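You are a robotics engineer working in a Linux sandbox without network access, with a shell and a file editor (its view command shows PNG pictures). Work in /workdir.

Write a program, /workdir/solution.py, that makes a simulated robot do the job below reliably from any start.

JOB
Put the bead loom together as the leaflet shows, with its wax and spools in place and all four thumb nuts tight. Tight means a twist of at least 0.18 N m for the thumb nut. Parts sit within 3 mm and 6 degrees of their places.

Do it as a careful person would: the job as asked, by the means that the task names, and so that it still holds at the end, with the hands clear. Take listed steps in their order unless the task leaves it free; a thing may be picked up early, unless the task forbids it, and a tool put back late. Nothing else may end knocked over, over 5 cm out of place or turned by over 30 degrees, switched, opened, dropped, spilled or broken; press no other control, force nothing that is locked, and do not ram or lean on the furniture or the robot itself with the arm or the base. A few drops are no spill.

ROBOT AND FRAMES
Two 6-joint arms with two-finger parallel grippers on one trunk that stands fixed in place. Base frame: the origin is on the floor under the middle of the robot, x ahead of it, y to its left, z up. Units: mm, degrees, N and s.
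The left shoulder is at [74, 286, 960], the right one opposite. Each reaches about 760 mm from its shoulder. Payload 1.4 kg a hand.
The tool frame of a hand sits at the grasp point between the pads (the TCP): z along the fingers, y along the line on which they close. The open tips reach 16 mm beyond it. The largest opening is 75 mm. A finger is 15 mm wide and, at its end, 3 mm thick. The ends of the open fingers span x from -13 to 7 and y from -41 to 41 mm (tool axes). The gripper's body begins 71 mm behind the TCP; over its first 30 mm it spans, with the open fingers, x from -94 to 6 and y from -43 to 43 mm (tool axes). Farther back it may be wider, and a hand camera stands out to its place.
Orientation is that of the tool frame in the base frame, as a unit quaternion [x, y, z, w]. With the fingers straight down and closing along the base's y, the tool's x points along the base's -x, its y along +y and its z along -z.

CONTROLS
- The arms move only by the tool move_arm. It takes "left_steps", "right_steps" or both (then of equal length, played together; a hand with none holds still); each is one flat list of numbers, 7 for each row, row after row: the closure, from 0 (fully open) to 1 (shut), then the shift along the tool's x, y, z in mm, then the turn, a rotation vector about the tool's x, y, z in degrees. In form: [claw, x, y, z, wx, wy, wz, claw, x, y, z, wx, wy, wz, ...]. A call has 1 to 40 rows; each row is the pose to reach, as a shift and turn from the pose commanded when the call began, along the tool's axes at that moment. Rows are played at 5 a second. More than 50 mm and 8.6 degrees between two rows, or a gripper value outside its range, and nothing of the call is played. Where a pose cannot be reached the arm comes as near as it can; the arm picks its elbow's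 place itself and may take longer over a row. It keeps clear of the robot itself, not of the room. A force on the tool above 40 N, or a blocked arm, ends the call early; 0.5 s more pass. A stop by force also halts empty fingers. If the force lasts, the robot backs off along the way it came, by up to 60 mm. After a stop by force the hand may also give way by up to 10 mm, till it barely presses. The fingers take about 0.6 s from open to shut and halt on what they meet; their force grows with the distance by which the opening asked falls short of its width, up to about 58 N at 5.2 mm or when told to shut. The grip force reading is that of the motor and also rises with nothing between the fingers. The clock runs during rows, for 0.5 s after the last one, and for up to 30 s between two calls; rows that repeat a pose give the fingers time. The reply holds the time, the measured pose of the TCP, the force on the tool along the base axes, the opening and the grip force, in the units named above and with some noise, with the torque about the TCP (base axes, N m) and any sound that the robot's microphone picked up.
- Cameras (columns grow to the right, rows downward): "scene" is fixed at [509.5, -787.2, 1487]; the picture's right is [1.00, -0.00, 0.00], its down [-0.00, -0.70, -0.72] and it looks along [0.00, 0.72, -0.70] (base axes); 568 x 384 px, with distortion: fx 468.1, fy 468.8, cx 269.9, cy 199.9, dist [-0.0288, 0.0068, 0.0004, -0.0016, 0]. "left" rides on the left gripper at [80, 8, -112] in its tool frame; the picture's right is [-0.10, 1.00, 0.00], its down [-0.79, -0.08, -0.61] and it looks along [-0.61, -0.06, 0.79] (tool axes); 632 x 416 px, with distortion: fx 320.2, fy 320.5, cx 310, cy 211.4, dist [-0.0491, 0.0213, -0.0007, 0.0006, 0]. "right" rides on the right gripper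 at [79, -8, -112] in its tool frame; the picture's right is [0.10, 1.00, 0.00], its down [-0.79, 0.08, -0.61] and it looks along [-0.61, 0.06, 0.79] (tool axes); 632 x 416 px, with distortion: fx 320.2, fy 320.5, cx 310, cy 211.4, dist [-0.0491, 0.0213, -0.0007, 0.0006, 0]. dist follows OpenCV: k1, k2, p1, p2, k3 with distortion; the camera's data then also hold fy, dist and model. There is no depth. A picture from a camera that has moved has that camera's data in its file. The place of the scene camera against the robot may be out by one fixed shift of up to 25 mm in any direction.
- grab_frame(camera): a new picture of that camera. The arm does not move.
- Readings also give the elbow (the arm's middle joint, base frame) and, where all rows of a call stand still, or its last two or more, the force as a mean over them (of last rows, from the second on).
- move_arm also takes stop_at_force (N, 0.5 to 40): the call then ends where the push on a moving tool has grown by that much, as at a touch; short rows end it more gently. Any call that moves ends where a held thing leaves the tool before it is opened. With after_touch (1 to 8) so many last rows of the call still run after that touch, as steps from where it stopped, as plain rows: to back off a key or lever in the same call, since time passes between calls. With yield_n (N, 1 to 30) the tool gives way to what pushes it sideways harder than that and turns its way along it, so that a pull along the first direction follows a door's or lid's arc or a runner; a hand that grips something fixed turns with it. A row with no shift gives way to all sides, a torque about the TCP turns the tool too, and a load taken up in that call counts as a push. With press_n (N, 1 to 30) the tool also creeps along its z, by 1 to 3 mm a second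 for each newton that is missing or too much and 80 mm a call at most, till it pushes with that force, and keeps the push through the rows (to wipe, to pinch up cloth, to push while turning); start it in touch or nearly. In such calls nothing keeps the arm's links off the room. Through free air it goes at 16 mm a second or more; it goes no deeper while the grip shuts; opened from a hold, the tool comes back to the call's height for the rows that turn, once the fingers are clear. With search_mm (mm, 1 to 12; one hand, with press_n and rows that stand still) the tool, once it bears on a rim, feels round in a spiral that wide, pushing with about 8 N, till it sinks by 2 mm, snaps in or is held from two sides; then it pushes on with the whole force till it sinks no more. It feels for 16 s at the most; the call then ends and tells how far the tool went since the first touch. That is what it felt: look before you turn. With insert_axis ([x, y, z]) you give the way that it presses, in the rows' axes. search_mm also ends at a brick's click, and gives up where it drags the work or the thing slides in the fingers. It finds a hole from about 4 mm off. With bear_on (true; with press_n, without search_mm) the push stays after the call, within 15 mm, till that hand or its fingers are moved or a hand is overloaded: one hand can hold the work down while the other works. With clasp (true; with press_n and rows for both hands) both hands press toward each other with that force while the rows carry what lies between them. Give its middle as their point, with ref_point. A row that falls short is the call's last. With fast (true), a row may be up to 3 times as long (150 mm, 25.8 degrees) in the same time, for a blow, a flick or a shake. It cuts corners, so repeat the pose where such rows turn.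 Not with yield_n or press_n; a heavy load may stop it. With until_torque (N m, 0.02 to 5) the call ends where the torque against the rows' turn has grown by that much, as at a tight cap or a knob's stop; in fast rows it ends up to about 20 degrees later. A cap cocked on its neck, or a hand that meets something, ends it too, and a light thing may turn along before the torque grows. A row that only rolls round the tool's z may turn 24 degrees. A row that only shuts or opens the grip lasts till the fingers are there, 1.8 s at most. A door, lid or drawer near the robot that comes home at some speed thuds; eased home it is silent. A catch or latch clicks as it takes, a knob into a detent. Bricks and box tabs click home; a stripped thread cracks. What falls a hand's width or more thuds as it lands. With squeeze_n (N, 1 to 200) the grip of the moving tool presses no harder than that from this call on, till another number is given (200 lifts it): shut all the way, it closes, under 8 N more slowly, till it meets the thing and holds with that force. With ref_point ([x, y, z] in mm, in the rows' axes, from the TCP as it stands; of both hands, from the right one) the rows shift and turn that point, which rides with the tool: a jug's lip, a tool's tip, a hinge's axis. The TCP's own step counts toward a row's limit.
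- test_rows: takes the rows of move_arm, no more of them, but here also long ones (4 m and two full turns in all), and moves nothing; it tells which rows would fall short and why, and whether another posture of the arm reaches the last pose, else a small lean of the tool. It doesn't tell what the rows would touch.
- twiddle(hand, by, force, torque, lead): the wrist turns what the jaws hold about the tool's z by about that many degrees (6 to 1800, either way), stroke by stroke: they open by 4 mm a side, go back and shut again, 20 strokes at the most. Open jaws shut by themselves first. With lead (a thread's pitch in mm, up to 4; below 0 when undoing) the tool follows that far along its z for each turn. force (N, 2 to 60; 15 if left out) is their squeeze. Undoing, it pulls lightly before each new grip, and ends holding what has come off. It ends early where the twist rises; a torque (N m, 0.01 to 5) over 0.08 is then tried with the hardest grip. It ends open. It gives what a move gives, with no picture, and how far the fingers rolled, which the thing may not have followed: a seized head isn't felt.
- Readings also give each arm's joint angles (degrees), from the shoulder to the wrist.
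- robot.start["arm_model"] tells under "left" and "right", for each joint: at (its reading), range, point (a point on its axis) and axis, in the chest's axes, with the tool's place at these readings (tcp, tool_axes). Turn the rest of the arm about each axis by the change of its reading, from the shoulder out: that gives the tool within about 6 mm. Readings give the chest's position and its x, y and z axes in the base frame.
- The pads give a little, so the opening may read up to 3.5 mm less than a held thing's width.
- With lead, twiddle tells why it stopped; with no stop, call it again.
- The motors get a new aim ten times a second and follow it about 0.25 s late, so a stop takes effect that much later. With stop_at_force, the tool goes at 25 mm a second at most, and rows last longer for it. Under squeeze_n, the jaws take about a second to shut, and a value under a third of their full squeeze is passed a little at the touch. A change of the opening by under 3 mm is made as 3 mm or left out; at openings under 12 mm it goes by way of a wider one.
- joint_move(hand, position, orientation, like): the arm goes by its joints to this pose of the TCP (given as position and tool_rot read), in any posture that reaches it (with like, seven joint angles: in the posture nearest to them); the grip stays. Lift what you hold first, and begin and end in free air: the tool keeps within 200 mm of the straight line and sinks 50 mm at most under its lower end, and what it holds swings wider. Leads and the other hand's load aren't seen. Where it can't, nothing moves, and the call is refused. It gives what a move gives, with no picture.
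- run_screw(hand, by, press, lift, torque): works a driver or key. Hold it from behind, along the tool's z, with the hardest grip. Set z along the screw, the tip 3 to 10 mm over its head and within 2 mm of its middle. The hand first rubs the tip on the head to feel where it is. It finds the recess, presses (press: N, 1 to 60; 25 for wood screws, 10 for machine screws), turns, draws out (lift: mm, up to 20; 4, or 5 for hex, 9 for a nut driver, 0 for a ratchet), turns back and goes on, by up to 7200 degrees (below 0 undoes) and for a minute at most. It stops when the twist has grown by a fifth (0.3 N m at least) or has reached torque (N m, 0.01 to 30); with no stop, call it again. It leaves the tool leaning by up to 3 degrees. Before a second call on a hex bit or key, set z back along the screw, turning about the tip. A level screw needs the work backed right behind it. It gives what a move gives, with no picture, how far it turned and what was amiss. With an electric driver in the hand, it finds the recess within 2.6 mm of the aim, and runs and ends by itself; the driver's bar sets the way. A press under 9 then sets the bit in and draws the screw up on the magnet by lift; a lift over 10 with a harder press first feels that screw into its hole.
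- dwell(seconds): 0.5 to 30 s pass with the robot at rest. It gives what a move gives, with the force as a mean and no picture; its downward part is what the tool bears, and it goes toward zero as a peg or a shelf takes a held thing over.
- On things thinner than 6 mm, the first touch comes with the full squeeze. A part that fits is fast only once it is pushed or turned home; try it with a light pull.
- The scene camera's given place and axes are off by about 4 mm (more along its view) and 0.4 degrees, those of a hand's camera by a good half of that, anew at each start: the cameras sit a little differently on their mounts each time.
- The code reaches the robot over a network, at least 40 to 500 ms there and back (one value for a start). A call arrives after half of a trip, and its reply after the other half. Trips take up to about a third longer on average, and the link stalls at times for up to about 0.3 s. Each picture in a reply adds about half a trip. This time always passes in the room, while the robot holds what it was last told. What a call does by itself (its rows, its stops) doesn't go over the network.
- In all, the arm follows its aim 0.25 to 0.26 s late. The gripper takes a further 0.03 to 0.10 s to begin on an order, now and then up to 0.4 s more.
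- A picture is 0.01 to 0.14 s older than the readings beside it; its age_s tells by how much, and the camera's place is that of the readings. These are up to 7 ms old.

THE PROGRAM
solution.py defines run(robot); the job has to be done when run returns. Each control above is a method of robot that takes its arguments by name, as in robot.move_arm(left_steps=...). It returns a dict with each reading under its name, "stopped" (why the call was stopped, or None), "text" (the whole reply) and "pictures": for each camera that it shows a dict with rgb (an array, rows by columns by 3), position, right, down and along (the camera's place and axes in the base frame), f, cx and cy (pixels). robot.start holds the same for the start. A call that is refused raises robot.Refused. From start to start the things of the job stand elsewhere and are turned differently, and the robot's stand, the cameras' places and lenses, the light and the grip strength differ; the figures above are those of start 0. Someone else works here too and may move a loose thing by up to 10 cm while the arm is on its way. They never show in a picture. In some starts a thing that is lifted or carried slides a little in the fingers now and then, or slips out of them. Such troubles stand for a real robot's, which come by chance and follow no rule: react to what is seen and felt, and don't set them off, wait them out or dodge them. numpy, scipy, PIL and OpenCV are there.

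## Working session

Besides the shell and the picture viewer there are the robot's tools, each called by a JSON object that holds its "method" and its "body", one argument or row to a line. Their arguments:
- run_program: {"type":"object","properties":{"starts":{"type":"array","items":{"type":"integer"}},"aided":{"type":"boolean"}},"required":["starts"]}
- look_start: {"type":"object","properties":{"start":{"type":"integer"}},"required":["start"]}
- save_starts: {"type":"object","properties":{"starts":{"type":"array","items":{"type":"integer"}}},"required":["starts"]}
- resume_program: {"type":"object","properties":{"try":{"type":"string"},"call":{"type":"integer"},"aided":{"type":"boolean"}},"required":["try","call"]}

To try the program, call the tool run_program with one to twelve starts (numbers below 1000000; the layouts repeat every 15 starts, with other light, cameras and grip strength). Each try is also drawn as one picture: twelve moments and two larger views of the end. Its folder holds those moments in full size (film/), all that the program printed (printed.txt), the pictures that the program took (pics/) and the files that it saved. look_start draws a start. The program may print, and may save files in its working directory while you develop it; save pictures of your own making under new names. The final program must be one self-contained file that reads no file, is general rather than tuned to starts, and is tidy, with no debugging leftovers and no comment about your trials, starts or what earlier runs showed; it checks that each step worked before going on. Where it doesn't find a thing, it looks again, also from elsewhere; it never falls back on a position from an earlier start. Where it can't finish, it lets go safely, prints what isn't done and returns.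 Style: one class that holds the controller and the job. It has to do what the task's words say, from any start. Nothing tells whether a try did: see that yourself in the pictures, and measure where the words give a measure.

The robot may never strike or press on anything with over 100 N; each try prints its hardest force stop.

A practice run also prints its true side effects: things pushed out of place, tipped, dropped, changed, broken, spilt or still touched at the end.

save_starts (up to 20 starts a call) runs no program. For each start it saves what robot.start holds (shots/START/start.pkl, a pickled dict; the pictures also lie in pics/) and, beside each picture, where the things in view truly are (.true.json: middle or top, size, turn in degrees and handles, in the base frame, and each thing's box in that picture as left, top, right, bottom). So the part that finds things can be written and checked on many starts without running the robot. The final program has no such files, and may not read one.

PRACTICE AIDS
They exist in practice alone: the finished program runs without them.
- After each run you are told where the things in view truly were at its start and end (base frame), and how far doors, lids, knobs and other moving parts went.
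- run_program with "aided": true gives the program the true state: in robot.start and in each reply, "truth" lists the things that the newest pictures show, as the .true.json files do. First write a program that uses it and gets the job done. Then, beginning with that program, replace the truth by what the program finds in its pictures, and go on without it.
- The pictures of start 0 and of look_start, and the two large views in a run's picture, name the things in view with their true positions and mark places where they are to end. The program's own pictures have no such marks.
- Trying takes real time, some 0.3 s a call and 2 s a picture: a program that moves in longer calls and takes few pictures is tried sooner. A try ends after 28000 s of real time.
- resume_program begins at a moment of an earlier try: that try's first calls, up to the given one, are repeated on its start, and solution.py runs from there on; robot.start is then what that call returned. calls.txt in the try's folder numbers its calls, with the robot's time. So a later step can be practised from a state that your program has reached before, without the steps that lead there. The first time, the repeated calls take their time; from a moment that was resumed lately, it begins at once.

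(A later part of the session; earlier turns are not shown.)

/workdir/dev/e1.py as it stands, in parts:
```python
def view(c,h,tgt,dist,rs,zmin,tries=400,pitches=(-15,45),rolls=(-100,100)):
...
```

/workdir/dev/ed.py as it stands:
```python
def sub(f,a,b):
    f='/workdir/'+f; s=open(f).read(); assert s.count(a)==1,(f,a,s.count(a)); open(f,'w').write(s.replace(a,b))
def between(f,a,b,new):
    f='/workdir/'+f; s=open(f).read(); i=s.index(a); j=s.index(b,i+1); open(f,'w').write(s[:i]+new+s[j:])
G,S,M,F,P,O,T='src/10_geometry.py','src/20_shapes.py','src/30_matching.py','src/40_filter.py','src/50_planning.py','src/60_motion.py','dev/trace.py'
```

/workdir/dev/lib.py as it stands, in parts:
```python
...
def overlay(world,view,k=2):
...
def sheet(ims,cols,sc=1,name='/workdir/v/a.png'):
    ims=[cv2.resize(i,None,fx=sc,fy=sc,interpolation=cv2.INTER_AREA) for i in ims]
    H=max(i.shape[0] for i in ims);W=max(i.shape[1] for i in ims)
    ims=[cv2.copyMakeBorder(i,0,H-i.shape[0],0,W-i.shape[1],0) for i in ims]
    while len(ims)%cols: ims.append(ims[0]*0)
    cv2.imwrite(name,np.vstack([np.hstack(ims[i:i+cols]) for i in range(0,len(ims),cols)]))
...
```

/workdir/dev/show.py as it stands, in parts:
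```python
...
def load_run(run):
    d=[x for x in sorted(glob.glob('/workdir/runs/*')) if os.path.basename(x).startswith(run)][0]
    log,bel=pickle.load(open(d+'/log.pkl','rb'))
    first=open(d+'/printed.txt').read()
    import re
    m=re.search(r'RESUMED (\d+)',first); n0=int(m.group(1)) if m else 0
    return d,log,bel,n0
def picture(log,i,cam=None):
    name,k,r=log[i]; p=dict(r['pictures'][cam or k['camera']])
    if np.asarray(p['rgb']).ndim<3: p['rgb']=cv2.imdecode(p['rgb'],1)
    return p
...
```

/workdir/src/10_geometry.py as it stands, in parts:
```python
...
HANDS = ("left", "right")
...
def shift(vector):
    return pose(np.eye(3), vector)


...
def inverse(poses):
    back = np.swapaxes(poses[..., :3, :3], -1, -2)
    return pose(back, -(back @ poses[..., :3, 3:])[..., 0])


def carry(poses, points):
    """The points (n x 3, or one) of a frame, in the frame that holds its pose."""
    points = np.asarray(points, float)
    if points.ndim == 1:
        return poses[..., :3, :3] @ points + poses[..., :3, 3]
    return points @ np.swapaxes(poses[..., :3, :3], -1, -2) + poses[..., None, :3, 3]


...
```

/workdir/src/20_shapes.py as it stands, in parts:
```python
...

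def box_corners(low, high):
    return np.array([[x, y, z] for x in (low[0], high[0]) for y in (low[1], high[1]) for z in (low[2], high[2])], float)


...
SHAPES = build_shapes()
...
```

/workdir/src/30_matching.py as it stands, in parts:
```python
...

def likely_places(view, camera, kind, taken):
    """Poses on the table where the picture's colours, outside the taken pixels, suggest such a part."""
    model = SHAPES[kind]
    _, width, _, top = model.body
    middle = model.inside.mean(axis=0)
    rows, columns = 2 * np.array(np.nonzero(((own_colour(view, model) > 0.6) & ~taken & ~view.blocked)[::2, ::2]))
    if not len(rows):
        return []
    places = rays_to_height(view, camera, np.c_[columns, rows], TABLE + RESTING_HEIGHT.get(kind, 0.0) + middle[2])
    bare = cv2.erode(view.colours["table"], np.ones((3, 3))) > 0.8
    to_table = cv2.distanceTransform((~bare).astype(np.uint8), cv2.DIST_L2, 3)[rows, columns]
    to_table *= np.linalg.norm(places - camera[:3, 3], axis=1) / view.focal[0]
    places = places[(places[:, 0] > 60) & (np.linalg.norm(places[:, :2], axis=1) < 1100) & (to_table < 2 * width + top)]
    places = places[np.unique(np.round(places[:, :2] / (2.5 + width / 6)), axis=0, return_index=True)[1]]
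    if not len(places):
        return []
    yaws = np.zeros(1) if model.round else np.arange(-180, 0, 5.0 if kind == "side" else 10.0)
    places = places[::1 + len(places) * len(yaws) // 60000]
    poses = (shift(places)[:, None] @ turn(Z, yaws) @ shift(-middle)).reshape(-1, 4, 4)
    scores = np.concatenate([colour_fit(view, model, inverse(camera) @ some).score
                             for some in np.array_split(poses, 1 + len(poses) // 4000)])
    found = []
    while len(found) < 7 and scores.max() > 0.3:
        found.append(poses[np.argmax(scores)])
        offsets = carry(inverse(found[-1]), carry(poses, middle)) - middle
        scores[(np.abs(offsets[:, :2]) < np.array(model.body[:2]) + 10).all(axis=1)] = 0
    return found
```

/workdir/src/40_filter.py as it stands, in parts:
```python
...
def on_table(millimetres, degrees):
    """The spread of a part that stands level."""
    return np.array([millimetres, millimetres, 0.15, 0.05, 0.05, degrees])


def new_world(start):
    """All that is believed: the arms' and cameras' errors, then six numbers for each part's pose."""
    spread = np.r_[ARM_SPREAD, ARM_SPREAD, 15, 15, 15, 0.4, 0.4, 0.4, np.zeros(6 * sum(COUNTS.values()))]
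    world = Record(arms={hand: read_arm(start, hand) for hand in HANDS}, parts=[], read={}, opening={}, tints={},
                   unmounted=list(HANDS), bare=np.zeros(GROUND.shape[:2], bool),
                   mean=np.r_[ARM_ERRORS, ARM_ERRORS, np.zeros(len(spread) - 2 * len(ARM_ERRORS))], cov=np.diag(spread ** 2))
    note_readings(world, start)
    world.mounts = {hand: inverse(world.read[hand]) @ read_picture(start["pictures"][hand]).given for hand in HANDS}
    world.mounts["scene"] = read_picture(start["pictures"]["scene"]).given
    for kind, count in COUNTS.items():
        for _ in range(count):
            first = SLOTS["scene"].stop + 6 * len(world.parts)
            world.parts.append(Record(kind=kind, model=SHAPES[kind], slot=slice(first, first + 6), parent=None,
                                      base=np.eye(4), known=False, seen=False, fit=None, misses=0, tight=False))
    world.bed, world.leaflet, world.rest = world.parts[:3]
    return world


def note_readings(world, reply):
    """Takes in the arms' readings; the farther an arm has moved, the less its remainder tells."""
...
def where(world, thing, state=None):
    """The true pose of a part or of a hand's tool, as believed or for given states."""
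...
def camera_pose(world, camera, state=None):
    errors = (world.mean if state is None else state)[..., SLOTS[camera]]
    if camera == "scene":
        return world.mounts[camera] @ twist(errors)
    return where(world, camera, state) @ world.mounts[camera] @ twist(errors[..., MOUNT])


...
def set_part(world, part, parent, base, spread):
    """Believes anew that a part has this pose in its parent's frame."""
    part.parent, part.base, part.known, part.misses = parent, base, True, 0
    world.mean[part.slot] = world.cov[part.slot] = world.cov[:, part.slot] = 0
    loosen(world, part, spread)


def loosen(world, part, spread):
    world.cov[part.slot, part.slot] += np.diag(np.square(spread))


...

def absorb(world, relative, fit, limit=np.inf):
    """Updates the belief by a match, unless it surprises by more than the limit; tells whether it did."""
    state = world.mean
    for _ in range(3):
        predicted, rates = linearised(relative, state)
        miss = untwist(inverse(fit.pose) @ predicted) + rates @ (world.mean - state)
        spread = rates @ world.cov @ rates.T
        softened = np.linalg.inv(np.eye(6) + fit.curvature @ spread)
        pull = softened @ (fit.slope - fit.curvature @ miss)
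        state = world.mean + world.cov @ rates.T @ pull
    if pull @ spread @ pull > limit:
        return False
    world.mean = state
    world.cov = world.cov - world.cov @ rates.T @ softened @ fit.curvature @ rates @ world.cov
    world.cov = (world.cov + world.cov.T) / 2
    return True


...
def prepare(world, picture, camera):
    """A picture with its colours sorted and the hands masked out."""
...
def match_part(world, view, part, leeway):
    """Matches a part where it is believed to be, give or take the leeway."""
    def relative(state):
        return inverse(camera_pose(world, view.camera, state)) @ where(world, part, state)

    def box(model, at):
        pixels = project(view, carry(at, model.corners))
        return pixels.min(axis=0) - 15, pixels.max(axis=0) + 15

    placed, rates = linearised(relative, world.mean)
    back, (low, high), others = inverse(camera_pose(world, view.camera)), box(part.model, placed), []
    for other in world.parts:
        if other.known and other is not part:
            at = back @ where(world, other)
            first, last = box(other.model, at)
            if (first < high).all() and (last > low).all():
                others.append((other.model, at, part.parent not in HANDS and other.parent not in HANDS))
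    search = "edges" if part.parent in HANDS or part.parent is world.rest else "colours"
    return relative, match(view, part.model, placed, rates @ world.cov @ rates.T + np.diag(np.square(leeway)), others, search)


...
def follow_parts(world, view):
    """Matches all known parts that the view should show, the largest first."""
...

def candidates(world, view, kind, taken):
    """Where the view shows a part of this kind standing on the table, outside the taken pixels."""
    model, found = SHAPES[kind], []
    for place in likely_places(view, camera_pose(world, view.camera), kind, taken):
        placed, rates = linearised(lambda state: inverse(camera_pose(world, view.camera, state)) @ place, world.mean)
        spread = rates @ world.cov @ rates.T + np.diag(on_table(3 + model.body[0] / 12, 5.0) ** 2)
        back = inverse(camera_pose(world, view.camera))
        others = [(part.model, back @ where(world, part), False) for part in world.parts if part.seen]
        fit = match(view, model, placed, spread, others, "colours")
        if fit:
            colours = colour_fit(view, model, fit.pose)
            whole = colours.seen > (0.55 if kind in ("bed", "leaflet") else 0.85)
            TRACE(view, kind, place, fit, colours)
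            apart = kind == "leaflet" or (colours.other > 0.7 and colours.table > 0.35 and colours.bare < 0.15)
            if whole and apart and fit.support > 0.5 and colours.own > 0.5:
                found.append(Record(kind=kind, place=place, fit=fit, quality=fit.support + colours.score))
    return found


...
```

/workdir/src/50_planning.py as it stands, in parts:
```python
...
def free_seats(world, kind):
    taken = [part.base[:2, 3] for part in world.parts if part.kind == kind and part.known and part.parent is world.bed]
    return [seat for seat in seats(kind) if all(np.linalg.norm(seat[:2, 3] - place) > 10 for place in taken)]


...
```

View /workdir/v/a.png

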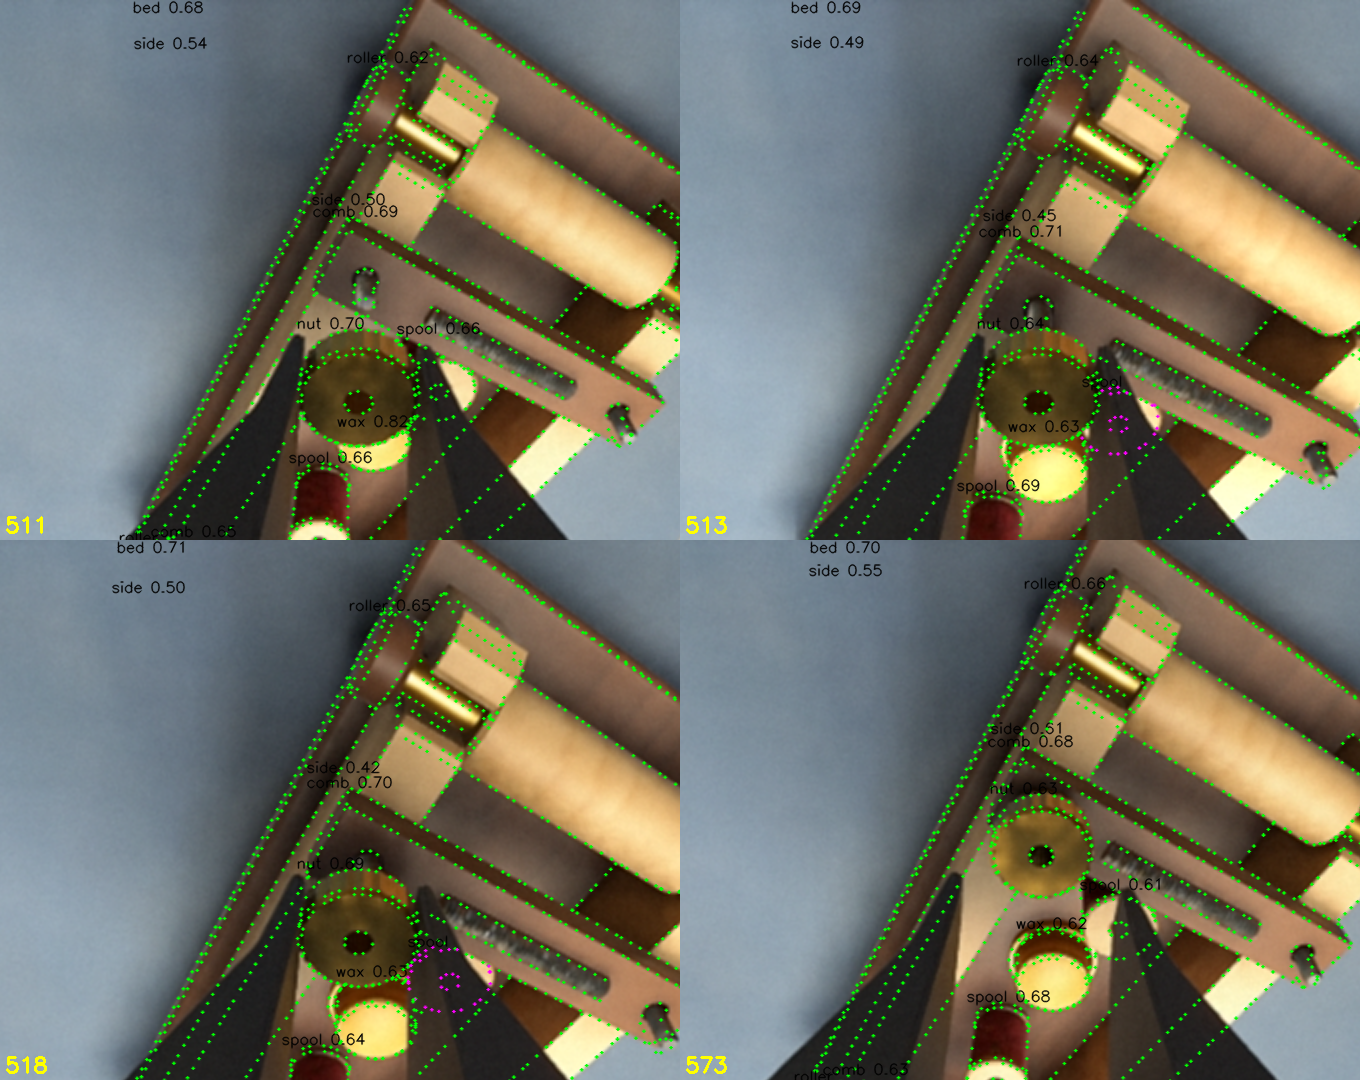

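```bash
cd /workdir/dev && python3 - <<'EOF'
from ed import *
sub(S,'''def box_corners(''','''def joined(model, other, at):
    """A model with another fixed to it, at a pose that is turned by quarter turns only."""
    return Record(**{**vars(model), "colours": model.colours + " " + other.colours,
                     "lines": model.lines + [carry(at, line) for line in other.lines],
                     "circles": model.circles + [(carry(at, c), at[:3, :3] @ axis, r) for c, axis, r in other.circles],
                     "rods": model.rods + [(*carry(at, [a, b]), radius) for a, b, radius in other.rods],
                     "boxes": model.boxes + [np.sort(carry(at, box), axis=0) for box in other.boxes],
                     "hulls": model.hulls + [carry(at, hull) for hull in other.hulls]})


def box_corners(''')
sub(F,"known=False, seen=False, fit=None, misses=0, tight=False))","known=False, seen=False, fit=None, misses=0, turned=0.0))")
sub(F,"parts=[], read={}","parts=[], fitted=[], read={}")
sub(F,'''def absorb(''','''def fit_in(world, part, seat):
    """From now on the part counts as a piece of the bed."""
    part.parent, part.base, world.mean[part.slot] = world.bed, seat, 0
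    world.parts = [other for other in world.parts if other is not part]
    world.fitted.append(part)
    world.bed.model = joined(world.bed.model, part.model, seat)


def absorb(''')
sub(F,'''search = "edges" if part.parent in HANDS or part.parent is world.rest else "colours"''','''search = "edges" if part.parent is not None or (part is world.bed and world.fitted) else "colours"''')
sub(F,'''def candidates(world, view, kind, taken):
    """Where the view shows a part of this kind standing on the table, outside the taken pixels."""
    model, found = SHAPES[kind], []
    for place in likely_places(view, camera_pose(world, view.camera), kind, taken):''','''def candidates(world, view, kind, taken):
    """Where the view shows a part of this kind standing on the table, outside the taken pixels."""
    model, found = world.bed.model if kind == "bed" else SHAPES[kind], []
    for place in likely_places(view, camera_pose(world, view.camera), kind, model, taken):''')
sub(M,'''def likely_places(view, camera, kind, taken):''','''def likely_places(view, camera, kind, model, taken):''')
sub(M,'''    model = SHAPES[kind]
    _, width''','''    _, width''')
sub(P,'''    taken = [part.base[:2, 3] for part in world.parts if part.kind == kind and part.known and part.parent is world.bed]
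''','''    taken = [part.base[:2, 3] for part in world.fitted + world.parts if part.kind == kind and part.parent is world.bed]
''')
EOF
cat > k8.py <<'EOF'
"""replay 018 from a checkpoint with the joined model"""
from show import *
d,log,bel,n0=load_run('018'); ck=int(sys.argv[1]); b=pickle.load(open(f'{d}/ck_{ck}.pkl','rb')); w=b['world']; w.fitted=[]
def TRACE(*a):
    if a[0]=='align': print('        align %.2f -> %.2f'%a[1:3],a[3].round(1),a[4])
import lib; lib.TRACE=TRACE
for p in w.parts: p.model=SHAPES[p.kind]
for p in list(w.parts):
    if p.parent is w.bed: fit_in(w,p,p.base@shift(-6*Z) if p.kind=='nut' else p.base)
ims=[]; held=None
for i in range(ck+1,int(sys.argv[2])):
    n,k,r=log[i-n0]
    if n!='grab_frame':
        note_readings(w,r)
        if k.get('squeeze_n') and held is None:
            T=where(w,'right'); held=min([p for p in w.parts if p.kind=='nut'],key=lambda p:np.linalg.norm(where(w,p)[:3,3]-T[:3,3])); set_part(w,held,'right',inverse(T)@where(w,held),[1,.5,1,1.5,1,1])
        continue
    t=time.time(); v=prepare(w,picture(log,i-n0),k['camera']); loosen(w,w.bed,on_table(.5,.2)); follow_parts(w,v)
    tr=[t_['centre'] for t_ in r['truth'] if t_['name']=='thumb nut' and t_['centre'][2]>829]
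    print(i,'bed',w.bed.fit and (round(w.bed.fit.support,2),w.bed.fit.count),held and (inverse(where(w,w.bed))@where(w,held))[:3,3].round(1),tr,'%.1fs'%(time.time()-t))
    if i in (511,518): ims.append(overlay(w,v)[:540,260:940])
if ims: sheet(ims,2)
EOF
python3 k8.py 500 571 | sed 's/np.float64//g'
```

```text
502 bed None None [] 0.3s
504 bed None None [] 0.2s
509 bed None [317.1 -77.1  42.4] [] 0.6s
511 bed ((0.59), 1386) [ 79.2  52.  120.5] [[504.0, -222.0, 868.0]] 0.7s
513 bed ((0.59), 1445) [77.6 48.7 97.3] [[501.0, -220.0, 845.0]] 0.7s
518 bed ((0.59), 1457) [76.2 50.2 88.8] [[503.0, -219.0, 837.0]] 0.7s
521 bed ((0.6), 1466) [76.4 49.8 88.9] [[502.0, -219.0, 837.0]] 0.7s
524 bed ((0.6), 1451) [76.7 49.8 89.2] [[502.0, -219.0, 837.0]] 0.7s
527 bed ((0.59), 1459) [76.7 49.6 89. ] [[502.0, -219.0, 837.0]] 0.7s
530 bed ((0.6), 1456) [77.  49.4 89.2] [[502.0, -219.0, 837.0]] 0.7s
532 bed ((0.59), 1423) [ 76.8  49.7 104.7] [[502.0, -219.0, 851.0]] 0.7s
534 bed ((0.59), 1460) [74.8 49.5 98. ] [[503.0, -217.0, 845.0]] 0.7s
539 bed ((0.59), 1467) [76.2 47.8 89.1] [[501.0, -218.0, 837.0]] 0.7s
542 bed ((0.59), 1456) [76.3 50.2 89.4] [[503.0, -219.0, 837.0]] 0.7s
545 bed ((0.6), 1449) [77.1 50.5 89.5] [[503.0, -219.0, 837.0]] 0.7s
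548 bed ((0.6), 1445) [77.3 50.3 89.7] [[503.0, -219.0, 837.0]] 0.7s
551 bed ((0.6), 1445) [77.3 50.3 89.4] [[503.0, -219.0, 837.0]] 0.7s
553 bed ((0.59), 1422) [ 77.2  49.1 103.8] [[502.0, -219.0, 850.0]] 0.7s
555 bed ((0.59), 1447) [76.5 49.3 97.3] [[502.0, -218.0, 844.0]] 0.7s
560 bed ((0.6), 1466) [76.8 50.  89.7] [[503.0, -219.0, 837.0]] 0.7s
563 bed ((0.59), 1454) [77.2 49.9 89.6] [[502.0, -219.0, 837.0]] 0.7s
566 bed ((0.6), 1452) [77.5 49.5 89.7] [[502.0, -219.0, 837.0]] 0.7s
570 bed ((0.59), 1440) [79.9 49.3 83.1] [[501.0, -221.0, 830.0]] 0.7s
```

```bash
cd /workdir && wc -l src/*.py dev/*.py && cat src/10_geometry.py src/20_shapes.py
```

```text
   198 src/10_geometry.py
   269 src/20_shapes.py
   168 src/30_matching.py
   325 src/40_filter.py
   292 src/50_planning.py
   425 src/60_motion.py
    35 dev/a1.py
    77 dev/base.py
    38 dev/c1.py
    13 dev/d1.py
    41 dev/e1.py
    34 dev/e2.py
    41 dev/e3.py
     8 dev/e4.py
    11 dev/e5.py
    26 dev/e6.py
    20 dev/e7.py
     5 dev/ed.py
     1 dev/full.py
    13 dev/g1.py
    46 dev/g2.py
    50 dev/geo.py
    20 dev/h1.py
    22 dev/h2.py
    11 dev/h3.py
    20 dev/j1.py
    17 dev/j2.py
     5 dev/j3.py
    31 dev/k1.py
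    28 dev/k2.py
    39 dev/k3.py
    41 dev/k4.py
    17 dev/k5.py
    10 dev/k6.py
    17 dev/k7.py
    22 dev/k8.py
    33 dev/kin.py
     7 dev/lay.py
    45 dev/lib.py
    36 dev/m1.py
    10 dev/mont.py
    23 dev/n0.py
     1 dev/noturn.py
    27 dev/p1.py
    35 dev/p2.py
     9 dev/plot.py
    18 dev/probe.py
    16 dev/r1.py
     1 dev/resume.py
    30 dev/show.py
    15 dev/t1.py
    41 dev/t2.py
    74 dev/trace.py
   122 dev/vis.py
    28 dev/wrap.py
  3007 total
"""Assembles the bead loom: wax, spools, sides, rollers, comb bars and thumb nuts, in the leaflet's order.

Every picture is matched against edge models of the parts. One Kalman filter takes from these
matches both the places of the parts and the errors of the arms' readings, so the hands can be
steered in the frame of the table. Units are mm, degrees, N and N m; poses are 4 x 4 matrices.
"""
from contextlib import suppress
from itertools import permutations
from types import SimpleNamespace as Record

import cv2
import numpy as np
from scipy.spatial.transform import Rotation

X, Y, Z = np.eye(3)
HANDS = ("left", "right")
TABLE = 740.0
FULL_OPENING = 75.0

# The loom, in the frame of its bed (origin in the middle of the underside).
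BED_TOP, STUD_TOP, STUD_X, STUD_Y, PEG_X, PEG_TOP, RING_TOP = 18.0, 88.0, 80.0, 50.0, 49.0, 39.0, 24.0
SIDE_HEIGHT, NOTCH_X, NOTCH_FLOOR, AXLE_RADIUS = 46.0, 118.0, 25.3, 5.0
COMB_HEIGHT, NUT_HEIGHT, NUT_TRAVEL, NUT_PITCH = 12.0, 16.6, 6.0, 1.0
REST_AXLE_HEIGHT, REST_AXLE_X = 22.6, 30.0
LEAFLET_SLOPE = 60.0
RESTING_HEIGHT = {"roller": 13.0}

# A finger in the tool frame, by level: z, x of its back edge, thickness. Its front edge is straight.
FINGER = np.array([[16.0, -10.0, 3.0], [-4.0, -24.0, 7.5], [-20.0, -38.0, 13.5],
                   [-42.0, -62.0, 23.5], [-58.0, -94.0, 31.0], [-72.0, -94.0, 31.0]])
FINGER_FRONT = 6.5


# ---------------------------------------------------------------------------------------- poses

def unit(v):
    return v / np.linalg.norm(v, axis=-1, keepdims=True)


def pose(rotation, position):
    rotation, position = np.asarray(rotation, float), np.asarray(position, float)
    out = np.zeros(np.broadcast_shapes(rotation.shape[:-2], position.shape[:-1]) + (4, 4))
    out[..., :3, :3], out[..., :3, 3], out[..., 3, 3] = rotation, position, 1.0
    return out


def shift(vector):
    return pose(np.eye(3), vector)


def turn(axis, degrees):
    vector = np.asarray(axis, float) * np.asarray(degrees, float)[..., None]
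    return twist(np.concatenate([np.zeros_like(vector), vector], axis=-1))


def twist(values):
    """The pose for a shift and a rotation vector."""
    values = np.asarray(values, float)
    rotation = Rotation.from_rotvec(values[..., 3:].reshape(-1, 3), degrees=True).as_matrix()
    return pose(rotation.reshape(values.shape[:-1] + (3, 3)), values[..., :3])


def untwist(poses):
    vector = Rotation.from_matrix(poses[..., :3, :3].reshape(-1, 3, 3)).as_rotvec(degrees=True)
    return np.concatenate([poses[..., :3, 3], vector.reshape(poses.shape[:-2] + (3,))], axis=-1)


def inverse(poses):
    back = np.swapaxes(poses[..., :3, :3], -1, -2)
    return pose(back, -(back @ poses[..., :3, 3:])[..., 0])


def carry(poses, points):
    """The points (n x 3, or one) of a frame, in the frame that holds its pose."""
    points = np.asarray(points, float)
    if points.ndim == 1:
        return poses[..., :3, :3] @ points + poses[..., :3, 3]
    return points @ np.swapaxes(poses[..., :3, :3], -1, -2) + poses[..., None, :3, 3]


def standing(x, y, yaw, z=TABLE):
    return shift([x, y, z]) @ turn(Z, yaw)


def heading(poses):
    return np.degrees(np.arctan2(poses[..., 1, 0], poses[..., 0, 0]))


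def tilt(poses):
    """The angle between a frame's z and the vertical, whichever way up it is."""
    return np.degrees(np.arccos(np.minimum(np.abs(poses[..., 2, 2]), 1.0)))


def wrap(degrees, period=360.0):
    return (degrees + period / 2) % period - period / 2


def blend(start, goal, step, turn_step=6.0):
    """Poses along the straight way from start to goal, the goal included."""
    way = untwist(inverse(start) @ goal)
    count = max(1, int(np.ceil(max(np.linalg.norm(way[:3]) / step, np.linalg.norm(way[3:]) / turn_step))))
    return start @ twist(np.arange(1, count + 1)[:, None] / count * way)


def pointing(yaw, lean=0.0, roll=0.0):
    """The tool with its fingers down and forward by lean, facing yaw, rolled about the fingers."""
    return turn(Z, yaw) @ turn(Y, 180.0 - np.asarray(lean, float)) @ turn(Z, roll)


# ----------------------------------------------------------------------------------------- arms

def read_arm(start, hand):
    """The chain of an arm: a swivel, three parallel pitch joints, a wrist yaw and a roll."""
    model = start["arm_model"][hand]
    chest = pose(np.transpose(start["chest axes"]), start["chest position"])
    live = [i for i, (low, high) in enumerate(model["range"]) if low < high]
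    axes = Rotation.from_matrix(np.transpose(model["tool_axes"])).as_matrix()
    arm = Record(at=np.array(model["at"])[live], limits=np.array(model["range"])[live],
                 points=carry(chest, np.array(model["point"])[live]), tool=chest @ pose(axes, model["tcp"]),
                 axes=unit(np.array(model["axis"])[live] @ chest[:3, :3].T))
    arm.base = arm.points[0]
    wrist = arm.points[5] + arm.axes[5] * ((arm.points[4] - arm.points[5]) @ arm.axes[5])
    arm.wrist = carry(inverse(arm.tool), wrist)
    arm.outward = np.cross(arm.axes[1], Z)
    arm.plane = [complex((p - arm.base) @ arm.outward, (p - arm.base)[2]) for p in (*arm.points[1:4], wrist)]
    return arm


def forward(arm, joints):
    """The tool's pose, and each joint's point and axis, for joint angles (... x 6)."""
    chain, points, axes = shift(np.zeros(joints.shape[:-1] + (3,))), [], []
    for i, (point, axis) in enumerate(zip(arm.points, arm.axes)):
        points.append(carry(chain, point))
        axes.append(chain[..., :3, :3] @ axis)
        chain = chain @ shift(point) @ turn(axis, joints[..., i] - arm.at[i]) @ shift(-point)
    return chain @ arm.tool, np.stack(points, axis=-2), np.stack(axes, axis=-2)


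def joints_for(arm, tools):
    """The joint angles for tool poses, and how many degrees they keep from their nearest limit."""
    def angle(first, second, axis):
        return np.degrees(np.arctan2((np.cross(first, second) * axis).sum(-1), (first * second).sum(-1)))

    def wrist_angles(frames, outward):
        normal, along = np.cross(Z, outward), frames[..., :3, 2]
        hinge = unit(np.cross(normal, along))
        pitch = (hinge * outward).sum(-1) + 1j * hinge[..., 2]
        return hinge, pitch, angle(normal, along, hinge), angle(hinge, frames[..., :3, 0], along)

    shoulder, elbow, knuckle, wrist = arm.plane
    offset = carry(tools, arm.wrist) - arm.base
    outward = unit(offset * [1, 1, 0])
    hinge, pitch_0, yaw_0, roll_0 = wrist_angles(arm.tool, arm.outward)
    _, pitch, yaw, roll = wrist_angles(tools, outward)
    span = (offset * outward).sum(-1) + 1j * offset[..., 2] + (knuckle - wrist) * pitch / pitch_0 - shoulder
    upper, fore = abs(elbow - shoulder), abs(knuckle - elbow)
    cosine = (np.abs(span) ** 2 - upper ** 2 - fore ** 2) / (2 * upper * fore)
    bend = np.arccos(np.clip(cosine, -1, 1))
    lift = -np.angle(span / (upper + fore * np.exp(-1j * bend)) / (elbow - shoulder), deg=True)
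    fold = np.degrees(bend) + np.angle((knuckle - elbow) / (elbow - shoulder), deg=True)
    change = np.stack([angle(arm.outward, outward, arm.axes[0]), lift, fold,
                       -np.angle(pitch / pitch_0, deg=True) - lift - fold,
                       (yaw - yaw_0) * np.sign(hinge @ arm.axes[4]),
                       (roll - roll_0) * np.sign(arm.tool[:3, 2] @ arm.axes[5])], axis=-1)
    middle = arm.limits.mean(axis=1)
    joints = middle + wrap(arm.at + change - middle)
    slack = np.minimum(joints - arm.limits[:, 0], arm.limits[:, 1] - joints).min(axis=-1)
    stretch = np.where(cosine < 1, np.degrees(bend), -np.degrees(np.arccosh(np.maximum(cosine, 1))))
    return joints, np.minimum(slack, (stretch - 10.0) / 2)


# An arm's errors: joint offsets, sag under gravity, play, its base, what a stretched elbow adds, a
# remainder that changes as it moves, and its camera's mount. These are their usual values and spreads.
OFFSET, SAG, PLAY, BASE, STRETCH, REMAINDER, MOUNT = (slice(6 * i, 6 * i + 6) for i in range(7))
ARM_ERRORS = np.r_[np.zeros(6), 0, .06, .04, .15, .1, .1, 0, .2, .2, .2, .15, .1, np.zeros(24)]
ARM_SPREAD = np.r_[1, 1.5, 1.5, 3, 2, 2, 0, .08, .08, .15, .15, .15, 0, .15, .15, .15, .15, .15,
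                   12, 12, 12, 1.2, 1.2, 1.2, 5, 5, 5, .4, .4, .5, 1, 1, 1, .22, .22, .22, 2, 2, 3, .25, .25, .25]


def stretched(joints):
    """Zero while the elbow is well bent, and more as it straightens."""
    return np.clip((45 - joints[..., 2]) / 15, 0, 2)


def true_tool(arm, errors, read):
    """Where the tool truly is when it reads as given."""
    joints, _ = joints_for(arm, read)
    nominal, points, axes = forward(arm, joints)
    hand = carry(nominal, [-43.0, 0.0, -130.0])
    load = np.zeros(joints.shape)
    for centre, mass, carried_by in ((hand, 1.2, 6), (points[..., 3, :], 0.8, 3), (points[..., 2, :], 1.2, 2)):
        lever = (np.cross(centre[..., None, :] - points, -Z) * axes).sum(-1) / 100
        load[..., :carried_by] += mass * lever[..., :carried_by]
    bent = joints + errors[..., OFFSET] + errors[..., SAG] * load + errors[..., PLAY] * np.tanh(5 * load)
    base = shift(arm.base) @ twist(errors[..., BASE]) @ shift(-arm.base)
    outer = shift(read[..., :3, 3]) @ turn(arm.axes[0], joints[..., 0])
    strain = outer @ twist(errors[..., STRETCH] * stretched(joints)[..., None]) @ inverse(outer)
    return base @ forward(arm, bent)[0] @ inverse(nominal) @ strain @ read @ twist(errors[..., REMAINDER])


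# --------------------------------------------------------------------------------------- shapes

def shape(colours, body, boxes=(), rods=(), lines=(), circles=(), lean=0.0):
    """A part's model: solid boxes (low, high) and rods (end, end, radius), and the edges to look for.

    The body (half length, half width, bottom, top) gives the points that have to show the part's
    colours, and round it pairs of points of which at least one must not.
    """
    def arrays(items):
        return [[np.array(value, float) for value in item] for item in items]

    def outline(grow, z):
        if model.round:
            return ring(z * Z, Z, length + grow, 14)[0]
        x, y = length + grow, width + grow
        points = [[u, sign * y, z] for sign in (-1, 1) for u in np.linspace(-x, x, 8)]
        points += [[sign * x, v, z] for sign in (-1, 1) for v in np.linspace(-y, y, 5)[1:-1]]
        return carry(turn(X, lean), points)

    length, width, bottom, top = body
    model = Record(colours=colours, body=body, round=length == width, lines=arrays(lines), circles=arrays(circles),
                   boxes=[(np.minimum(a, b), np.maximum(a, b)) for a, b in arrays(boxes)], rods=arrays(rods))
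    margin = 2.0 + width / 25
    model.inside = np.vstack([outline(-margin, top - 1), outline(-margin, bottom + 1)[::2], outline(-0.6 * width, top)[::2]])
    model.around = np.stack([outline(margin, bottom), outline(margin, top)])
    model.hulls = [box_corners(low, high) for low, high in model.boxes]
    model.hulls += [np.vstack([ring(end, unit(b - a), radius, 16)[0] for end in (a, b)]) for a, b, radius in model.rods]
    model.hulls = model.hulls or [outline(0, top)]
    model.corners = np.vstack(model.hulls)
    return model


def joined(model, other, at):
    """A model with another fixed to it, at a pose that is turned by quarter turns only."""
    return Record(**{**vars(model), "colours": model.colours + " " + other.colours,
                     "lines": model.lines + [carry(at, line) for line in other.lines],
                     "circles": model.circles + [(carry(at, c), at[:3, :3] @ axis, r) for c, axis, r in other.circles],
                     "rods": model.rods + [(*carry(at, [a, b]), radius) for a, b, radius in other.rods],
                     "boxes": model.boxes + [np.sort(carry(at, box), axis=0) for box in other.boxes],
                     "hulls": model.hulls + [carry(at, hull) for hull in other.hulls]})


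def box_corners(low, high):
    return np.array([[x, y, z] for x in (low[0], high[0]) for y in (low[1], high[1]) for z in (low[2], high[2])], float)


def box_edges(low, high):
    corners = box_corners(low, high)
    return [(corners[i], corners[i + bit]) for i in range(8) for bit in (1, 2, 4) if not i & bit]


def ring(centre, axis, radius, count):
    """Points round a circle, and its direction at each."""
    first = unit(np.cross(axis, X if abs(axis[0]) < 0.7 else Y))
    angles = np.arange(count)[:, None] * 2 * np.pi / count
    spokes = np.cos(angles) * first + np.sin(angles) * np.cross(axis, first)
    return centre + radius * spokes, np.cross(axis, spokes)


def build_shapes():
    """The models of all parts. Long parts lie along their x; all but the roller have z = 0 below."""
    both = (-1, 1)
    posts = [([i * STUD_X, j * STUD_Y], STUD_TOP - 0.8, 2.9) for i in both for j in both]
    posts += [([i * PEG_X, 0], PEG_TOP - 0.6, 2.9) for i in both]
    slab = ([-150, -70, 0], [150, 70, BED_TOP - 1.5])
    bed = shape("brown", (150, 70, 0, BED_TOP), [slab],
                [([*at, BED_TOP], [*at, top], radius) for at, top, radius in posts], box_edges(*slab),
                [([*at, top], Z, radius) for at, top, radius in posts] + [((RING_TOP - 0.8) * Z, Z, r) for r in (17.1, 19.4)])

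    inner, outer, top, half = NOTCH_X - 5.7, NOTCH_X + 5.7, SIDE_HEIGHT, 9.15
    profile = [(138, 0), (138, top - 3), (135, top), (outer + 2, top), (outer, top - 3), (outer, NOTCH_FLOOR),
               (inner, NOTCH_FLOOR), (inner, top - 3), (inner - 1.5, top)]
    profile += [(-x, z) for x, z in reversed(profile)]
    side = shape("pale", (138, half, 0, top),
                 [([-138, -half, 0], [138, half, NOTCH_FLOOR]), ([-inner, -half, 0], [inner, half, top - 2]),
                  ([1.5 - inner, -half, 0], [inner - 1.5, half, top])]
                 + [([i * outer, -half, 0], [i * 138, half, top - 3]) for i in both],
                 lines=[([x, j * half, z], [u, j * half, w]) for j in both
                        for (x, z), (u, w) in zip(profile, profile[1:] + profile[:1])]
                 + [([x, -half, z], [x, half, z]) for x, z in profile],
                 circles=[([i * STUD_X, 0, top], Z, 3.8) for i in both])

    top = COMB_HEIGHT - 0.7
    bar = ([-62, -11, 0], [62, 11, top])
    comb = shape("brown", (62, 11, 0, top), [bar], [([-30, 0, top + 3], [30, 0, top + 3], 3.0)], box_edges(*bar),
                 [([i * STUD_Y, 0, top], Z, 3.6) for i in both])
    turned = ((-39.0, 39.0, 13.0), (39.0, 40.0, 12.0), (40.0, 62.0, 4.3), (62.0, 72.0, 9.3), (63.7, 70.3, 11.0))
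    turned += tuple((-b, -a, radius) for a, b, radius in turned[1:])
    roller = shape("pale", (39.4, 11, -5, 5), rods=[(a * X, b * X, radius) for a, b, radius in turned],
                   circles=[(i * x * X, X, r) for i in both for x, r in ((39, 13), (40, 12), (63.7, 11), (70.3, 11), (72, 9.3))])
    board = ([-85, -62, 0], [85, 62, 6.4])
    rest = shape("pale", (85, 62, 0, 6.4),
                 [board] + [([i * 46, j * REST_AXLE_X + k * 6, 6], [i * 54, j * REST_AXLE_X + k * 12, 26])
                            for i in both for j in both for k in both], lines=box_edges(*board))
    nut = shape("yellow white", (13, 13, 6.4, 16.3),
                rods=[(0 * Z, 7.4 * Z, 7.2), (7.4 * Z, 15.3 * Z, 13.4), (15.3 * Z, 16.2 * Z, 12.6)],
                circles=[(z * Z, Z, r) for z, r in ((7.4, 13.4), (15.3, 13.5), (16.2, 12.6), (16.2, 3.1))])
    wax = shape("yellow", (16, 16, 0, 19), rods=[(0 * Z, 18.5 * Z, 15.8)],
                circles=[(0 * Z, Z, 15.8), (18.5 * Z, Z, 15.8), (19.6 * Z, Z, 14.5)])
    spool = shape("red pale", (13.5, 13.5, 0, 39.3),
                  rods=[(0 * Z, 3 * Z, 13.5), (3 * Z, 36.3 * Z, 13.0), (36.3 * Z, 39.3 * Z, 13.5)],
                  circles=[(z * Z, Z, r) for z, r in ((0, 13.5), (3, 13), (36.3, 13.5), (39.3, 13.5), (39.3, 3.4))])
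    sheet = carry(shift(6 * Z) @ turn(X, LEAFLET_SLOPE), [[-210, 0, 0], [210, 0, 0], [210, 297, 0], [-210, 297, 0]])
    leaflet = shape("print", (210, 148.5, 0, 0), lines=zip(sheet, np.roll(sheet, 1, axis=0)), lean=LEAFLET_SLOPE)
    for points in (leaflet.inside, leaflet.around, leaflet.corners, *leaflet.hulls):
        points += sheet.mean(axis=0)
    return dict(bed=bed, leaflet=leaflet, rest=rest, side=side, comb=comb, roller=roller, spool=spool, wax=wax, nut=nut)


def finger_shape(opening):
    """The outline of the fingers as the hand's own camera sees it."""
    outline = np.array([[6, 20.95, -42], [6, 11.46, -20], [3.92, 8.26, -4], [5.88, 3.32, 16], [5.88, 0.4, 16],
                        [-6.02, 0.4, 16], [-24.13, 0.88, -4], [-38.63, 2.01, -20]]) + opening / 2 * Y
    both = [outline * [1, sign, 1] for sign in (-1, 1)]
    return Record(colours="", lines=[edge for line in both for edge in zip(line, line[1:])],
                  boxes=[], rods=[], circles=[], corners=np.vstack(both))


SHAPES = build_shapes()


def edge_points(model, eye, spacing):
    """Points on a model's edges and outlines as seen from eye, and the edge's direction at each."""
    lines, points, directions = list(model.lines), [], []
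    for a, b, radius in model.rods:
        axis = unit(b - a)
        across = eye - a - axis * ((eye - a) @ axis)
        near = min(radius / np.linalg.norm(across), 1.0)
        for sign in (-1, 1):
            rim = radius * (near * unit(across) + sign * np.sqrt(1 - near ** 2) * np.cross(axis, unit(across)))
            lines.append((a + rim, b + rim))
    for a, b in lines:
        count = max(1, int(np.linalg.norm(b - a) / spacing))
        points.append(a + (np.arange(count)[:, None] + 0.5) / count * (b - a))
        directions.append(np.tile(unit(b - a), (count, 1)))
    for centre, axis, radius in model.circles:
        on_ring, along = ring(centre, axis, radius, max(10, int(6.3 * radius / spacing)))
        points.append(on_ring)
        directions.append(along)
    return np.vstack(points), np.vstack(directions)


def hides(model, eye, points, skin=0.25):
    """For each point, whether the model's solids stand between it and the eye."""
    rays = points - eye
    rays[np.abs(rays) < 1e-9] = 1e-9
    hidden = np.zeros(len(points), bool)
    for low, high in model.boxes:
        first, second = (low + skin - eye) / rays, (high - skin - eye) / rays
        enter, leave = np.minimum(first, second).max(axis=1), np.maximum(first, second).min(axis=1)
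        hidden |= (enter < leave) & (enter < 1) & (leave > 0)
    for a, b, radius in model.rods:
        axis, start = unit(b - a), eye - a
        along, height = rays @ axis, start @ axis
        across, off = rays - along[:, None] * axis, start - height * axis
        square, mixed = (across ** 2).sum(axis=1), across @ off
        root = np.sqrt(np.maximum(mixed ** 2 - square * (off @ off - (radius - skin) ** 2), 0))
        first, second = (skin - height) / along, (np.linalg.norm(b - a) - skin - height) / along
        enter = np.maximum((-mixed - root) / square, np.minimum(first, second))
        leave = np.minimum((-mixed + root) / square, np.maximum(first, second))
        hidden |= (enter < leave) & (enter < 1) & (leave > 0)
    return hidden


def hand_hulls(opening):
    """Convex pieces of the gripper in the tool frame."""
    hulls = [box_corners([-94, -45, -101], [6, 45, -71]), box_corners([-94, -opening / 2, -72], [6, opening / 2, -58])]
    for sign in (-1, 1):
        levels = [[[x, sign * (opening / 2 + y), z] for x in (back, FINGER_FRONT) for y in (0, thickness)]
                  for z, back, thickness in FINGER]
        hulls += [np.array(lower + upper) for lower, upper in zip(levels, levels[1:])]
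    return hulls


# ------------------------------------------------------------------------------------- pictures

def read_picture(picture):
    axes = Rotation.from_matrix(np.transpose([picture["right"], picture["down"], picture["along"]])).as_matrix()
    rgb = np.asarray(picture["rgb"])
    return Record(rgb=rgb, image=cv2.GaussianBlur(rgb.astype(np.float32), (0, 0), 0.5),
                  size=np.array(rgb.shape[1::-1]), given=pose(axes, picture["position"]),
                  focal=np.array([picture["f"], picture.get("fy", picture["f"])]),
                  centre=np.array([picture["cx"], picture["cy"]]),
                  distortion=np.array(picture.get("dist", np.zeros(5)), float),
                  blocked=np.zeros(rgb.shape[:2], bool), edges={})


def project(view, points):
    """Pixels for points in the camera's frame; what lies behind the camera lands far outside."""
    k1, k2, p1, p2, _ = view.distortion
    depth = np.maximum(points[..., 2], 1.0)
    x, y = points[..., 0] / depth, points[..., 1] / depth
    square = np.minimum(x * x + y * y, 2.0)
    radial = 1 + square * (k1 + square * k2)
    bend_x, bend_y = np.clip(x, -2, 2), np.clip(y, -2, 2)
    pixels = np.stack([x * radial + 2 * p1 * bend_x * bend_y + p2 * (square + 2 * bend_x ** 2),
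                       y * radial + 2 * p2 * bend_x * bend_y + p1 * (square + 2 * bend_y ** 2)], axis=-1)
    return np.clip(pixels * view.focal + view.centre, -9999, 9999)


def in_sight(view, pixels, border=3):
    inside = ((pixels > border) & (pixels < view.size - 1 - border)).all(axis=-1)
    columns, rows = np.moveaxis(np.where(inside[..., None], np.round(pixels), 0).astype(int), -1, 0)
    return inside & ~view.blocked[rows, columns]


def silhouette(view, hulls):
    """The pixels that convex solids, given in the camera's frame, cover."""
    mask = np.zeros(view.blocked.shape, np.uint8)
    for hull in hulls:
        ahead = hull[hull[:, 2] > 15]
        if len(ahead) >= 3:
            outline = cv2.convexHull(np.round(project(view, ahead) * 8).astype(np.int32))
            cv2.fillConvexPoly(mask, outline, 1, shift=3)
    return mask


def visible_edges(view, model, placed, solids, pitch=3.0):
    """The model's edge points that the view shows, their pixels and normals; poses are in the camera's frame."""
    eye = inverse(placed)[:3, 3]
    nearest = np.linalg.norm(eye - np.clip(eye, model.corners.min(axis=0), model.corners.max(axis=0)))
    spacing = 0.8 * pitch * max(nearest, 40.0) / view.focal[0]
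    points, directions = edge_points(model, eye, spacing)
    seen = carry(placed, points)
    pixels = project(view, seen)
    along = (project(view, carry(placed, points + 0.1 * directions)) - pixels) / 0.1
    length = np.linalg.norm(along, axis=1)
    keep = np.flatnonzero((seen[:, 2] > 20) & in_sight(view, pixels) & (length * seen[:, 2] > 0.15 * view.focal[0]))
    keep = keep[np.diff(np.floor(np.cumsum(length[keep]) * spacing / pitch), prepend=-1) > 0]
    for other, at in solids:
        if len(keep):
            back = inverse(at)
            keep = keep[~hides(other, back[:3, 3], carry(back, seen[keep]))]
    along = along[keep] / length[keep, None]
    return points[keep], pixels[keep], np.c_[along[:, 1], -along[:, 0]]


def edge_maps(view, reach):
    """For six directions of the normal, how strong an edge lies within about that many pixels."""
    if reach not in view.edges:
        across, down = (cv2.Sobel(cv2.GaussianBlur(view.image, (0, 0), 0.8), -1, *order) / 8 for order in ((1, 0), (0, 1)))
        level, disc = view.image.mean(axis=2) + 25, cv2.getStructuringElement(cv2.MORPH_ELLIPSE, (2 * (reach // 2) + 1,) * 2)
        view.edges[reach] = []
        for cosine, sine in zip(np.cos(np.arange(6) * np.pi / 6).tolist(), np.sin(np.arange(6) * np.pi / 6).tolist()):
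            square, askew = (np.linalg.norm(a * across + b * down, axis=2) for a, b in ((cosine, sine), (-sine, cosine)))
            strength = np.maximum((square - 2 * askew) / level - 0.015, 0)
            view.edges[reach].append(cv2.GaussianBlur(cv2.dilate(strength / (strength + 0.04), disc), (0, 0), reach / 2))
    return np.array(view.edges[reach])


def find_steps(view, pixels, normals, reach):
    """For each pixel, the strongest colour steps along its normal: their offsets and strengths (0 to 1)."""
    offsets = np.arange(-reach - 1, reach + 1.01, 0.5)
    line = pixels[:, None] + offsets[:, None] * normals[:, None]
    aside = np.c_[-normals[:, 1], normals[:, 0]][:, None]
    before, middle, after = (cv2.remap(view.image, (line + side * aside).astype(np.float32), None, cv2.INTER_LINEAR,
                                       borderMode=cv2.BORDER_REPLICATE) for side in (-1, 0, 1))
    profile = (before + middle + after) / 3
    slope = np.linalg.norm(profile[:, 2:] - profile[:, :-2], axis=2)
    askew = np.linalg.norm(after - before, axis=2)[:, 2:-2] / 2
    left, peak, right = slope[:, :-2], slope[:, 1:-1], slope[:, 2:]
    fine = np.clip(0.25 * (left - right) / np.minimum(left - 2 * peak + right, -1e-6), -0.3, 0.3)
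    strength = np.maximum((peak - askew) / (profile[:, 2:-2].mean(axis=2) + 25) - 0.025, 0)
    strength *= (peak >= left) & (peak > right)
    best = np.argsort(-strength, axis=1)[:, :6]
    strength = np.take_along_axis(strength, best, axis=1)
    return np.take_along_axis(offsets[2:-2] + fine, best, axis=1), strength / (strength + 0.1)
```

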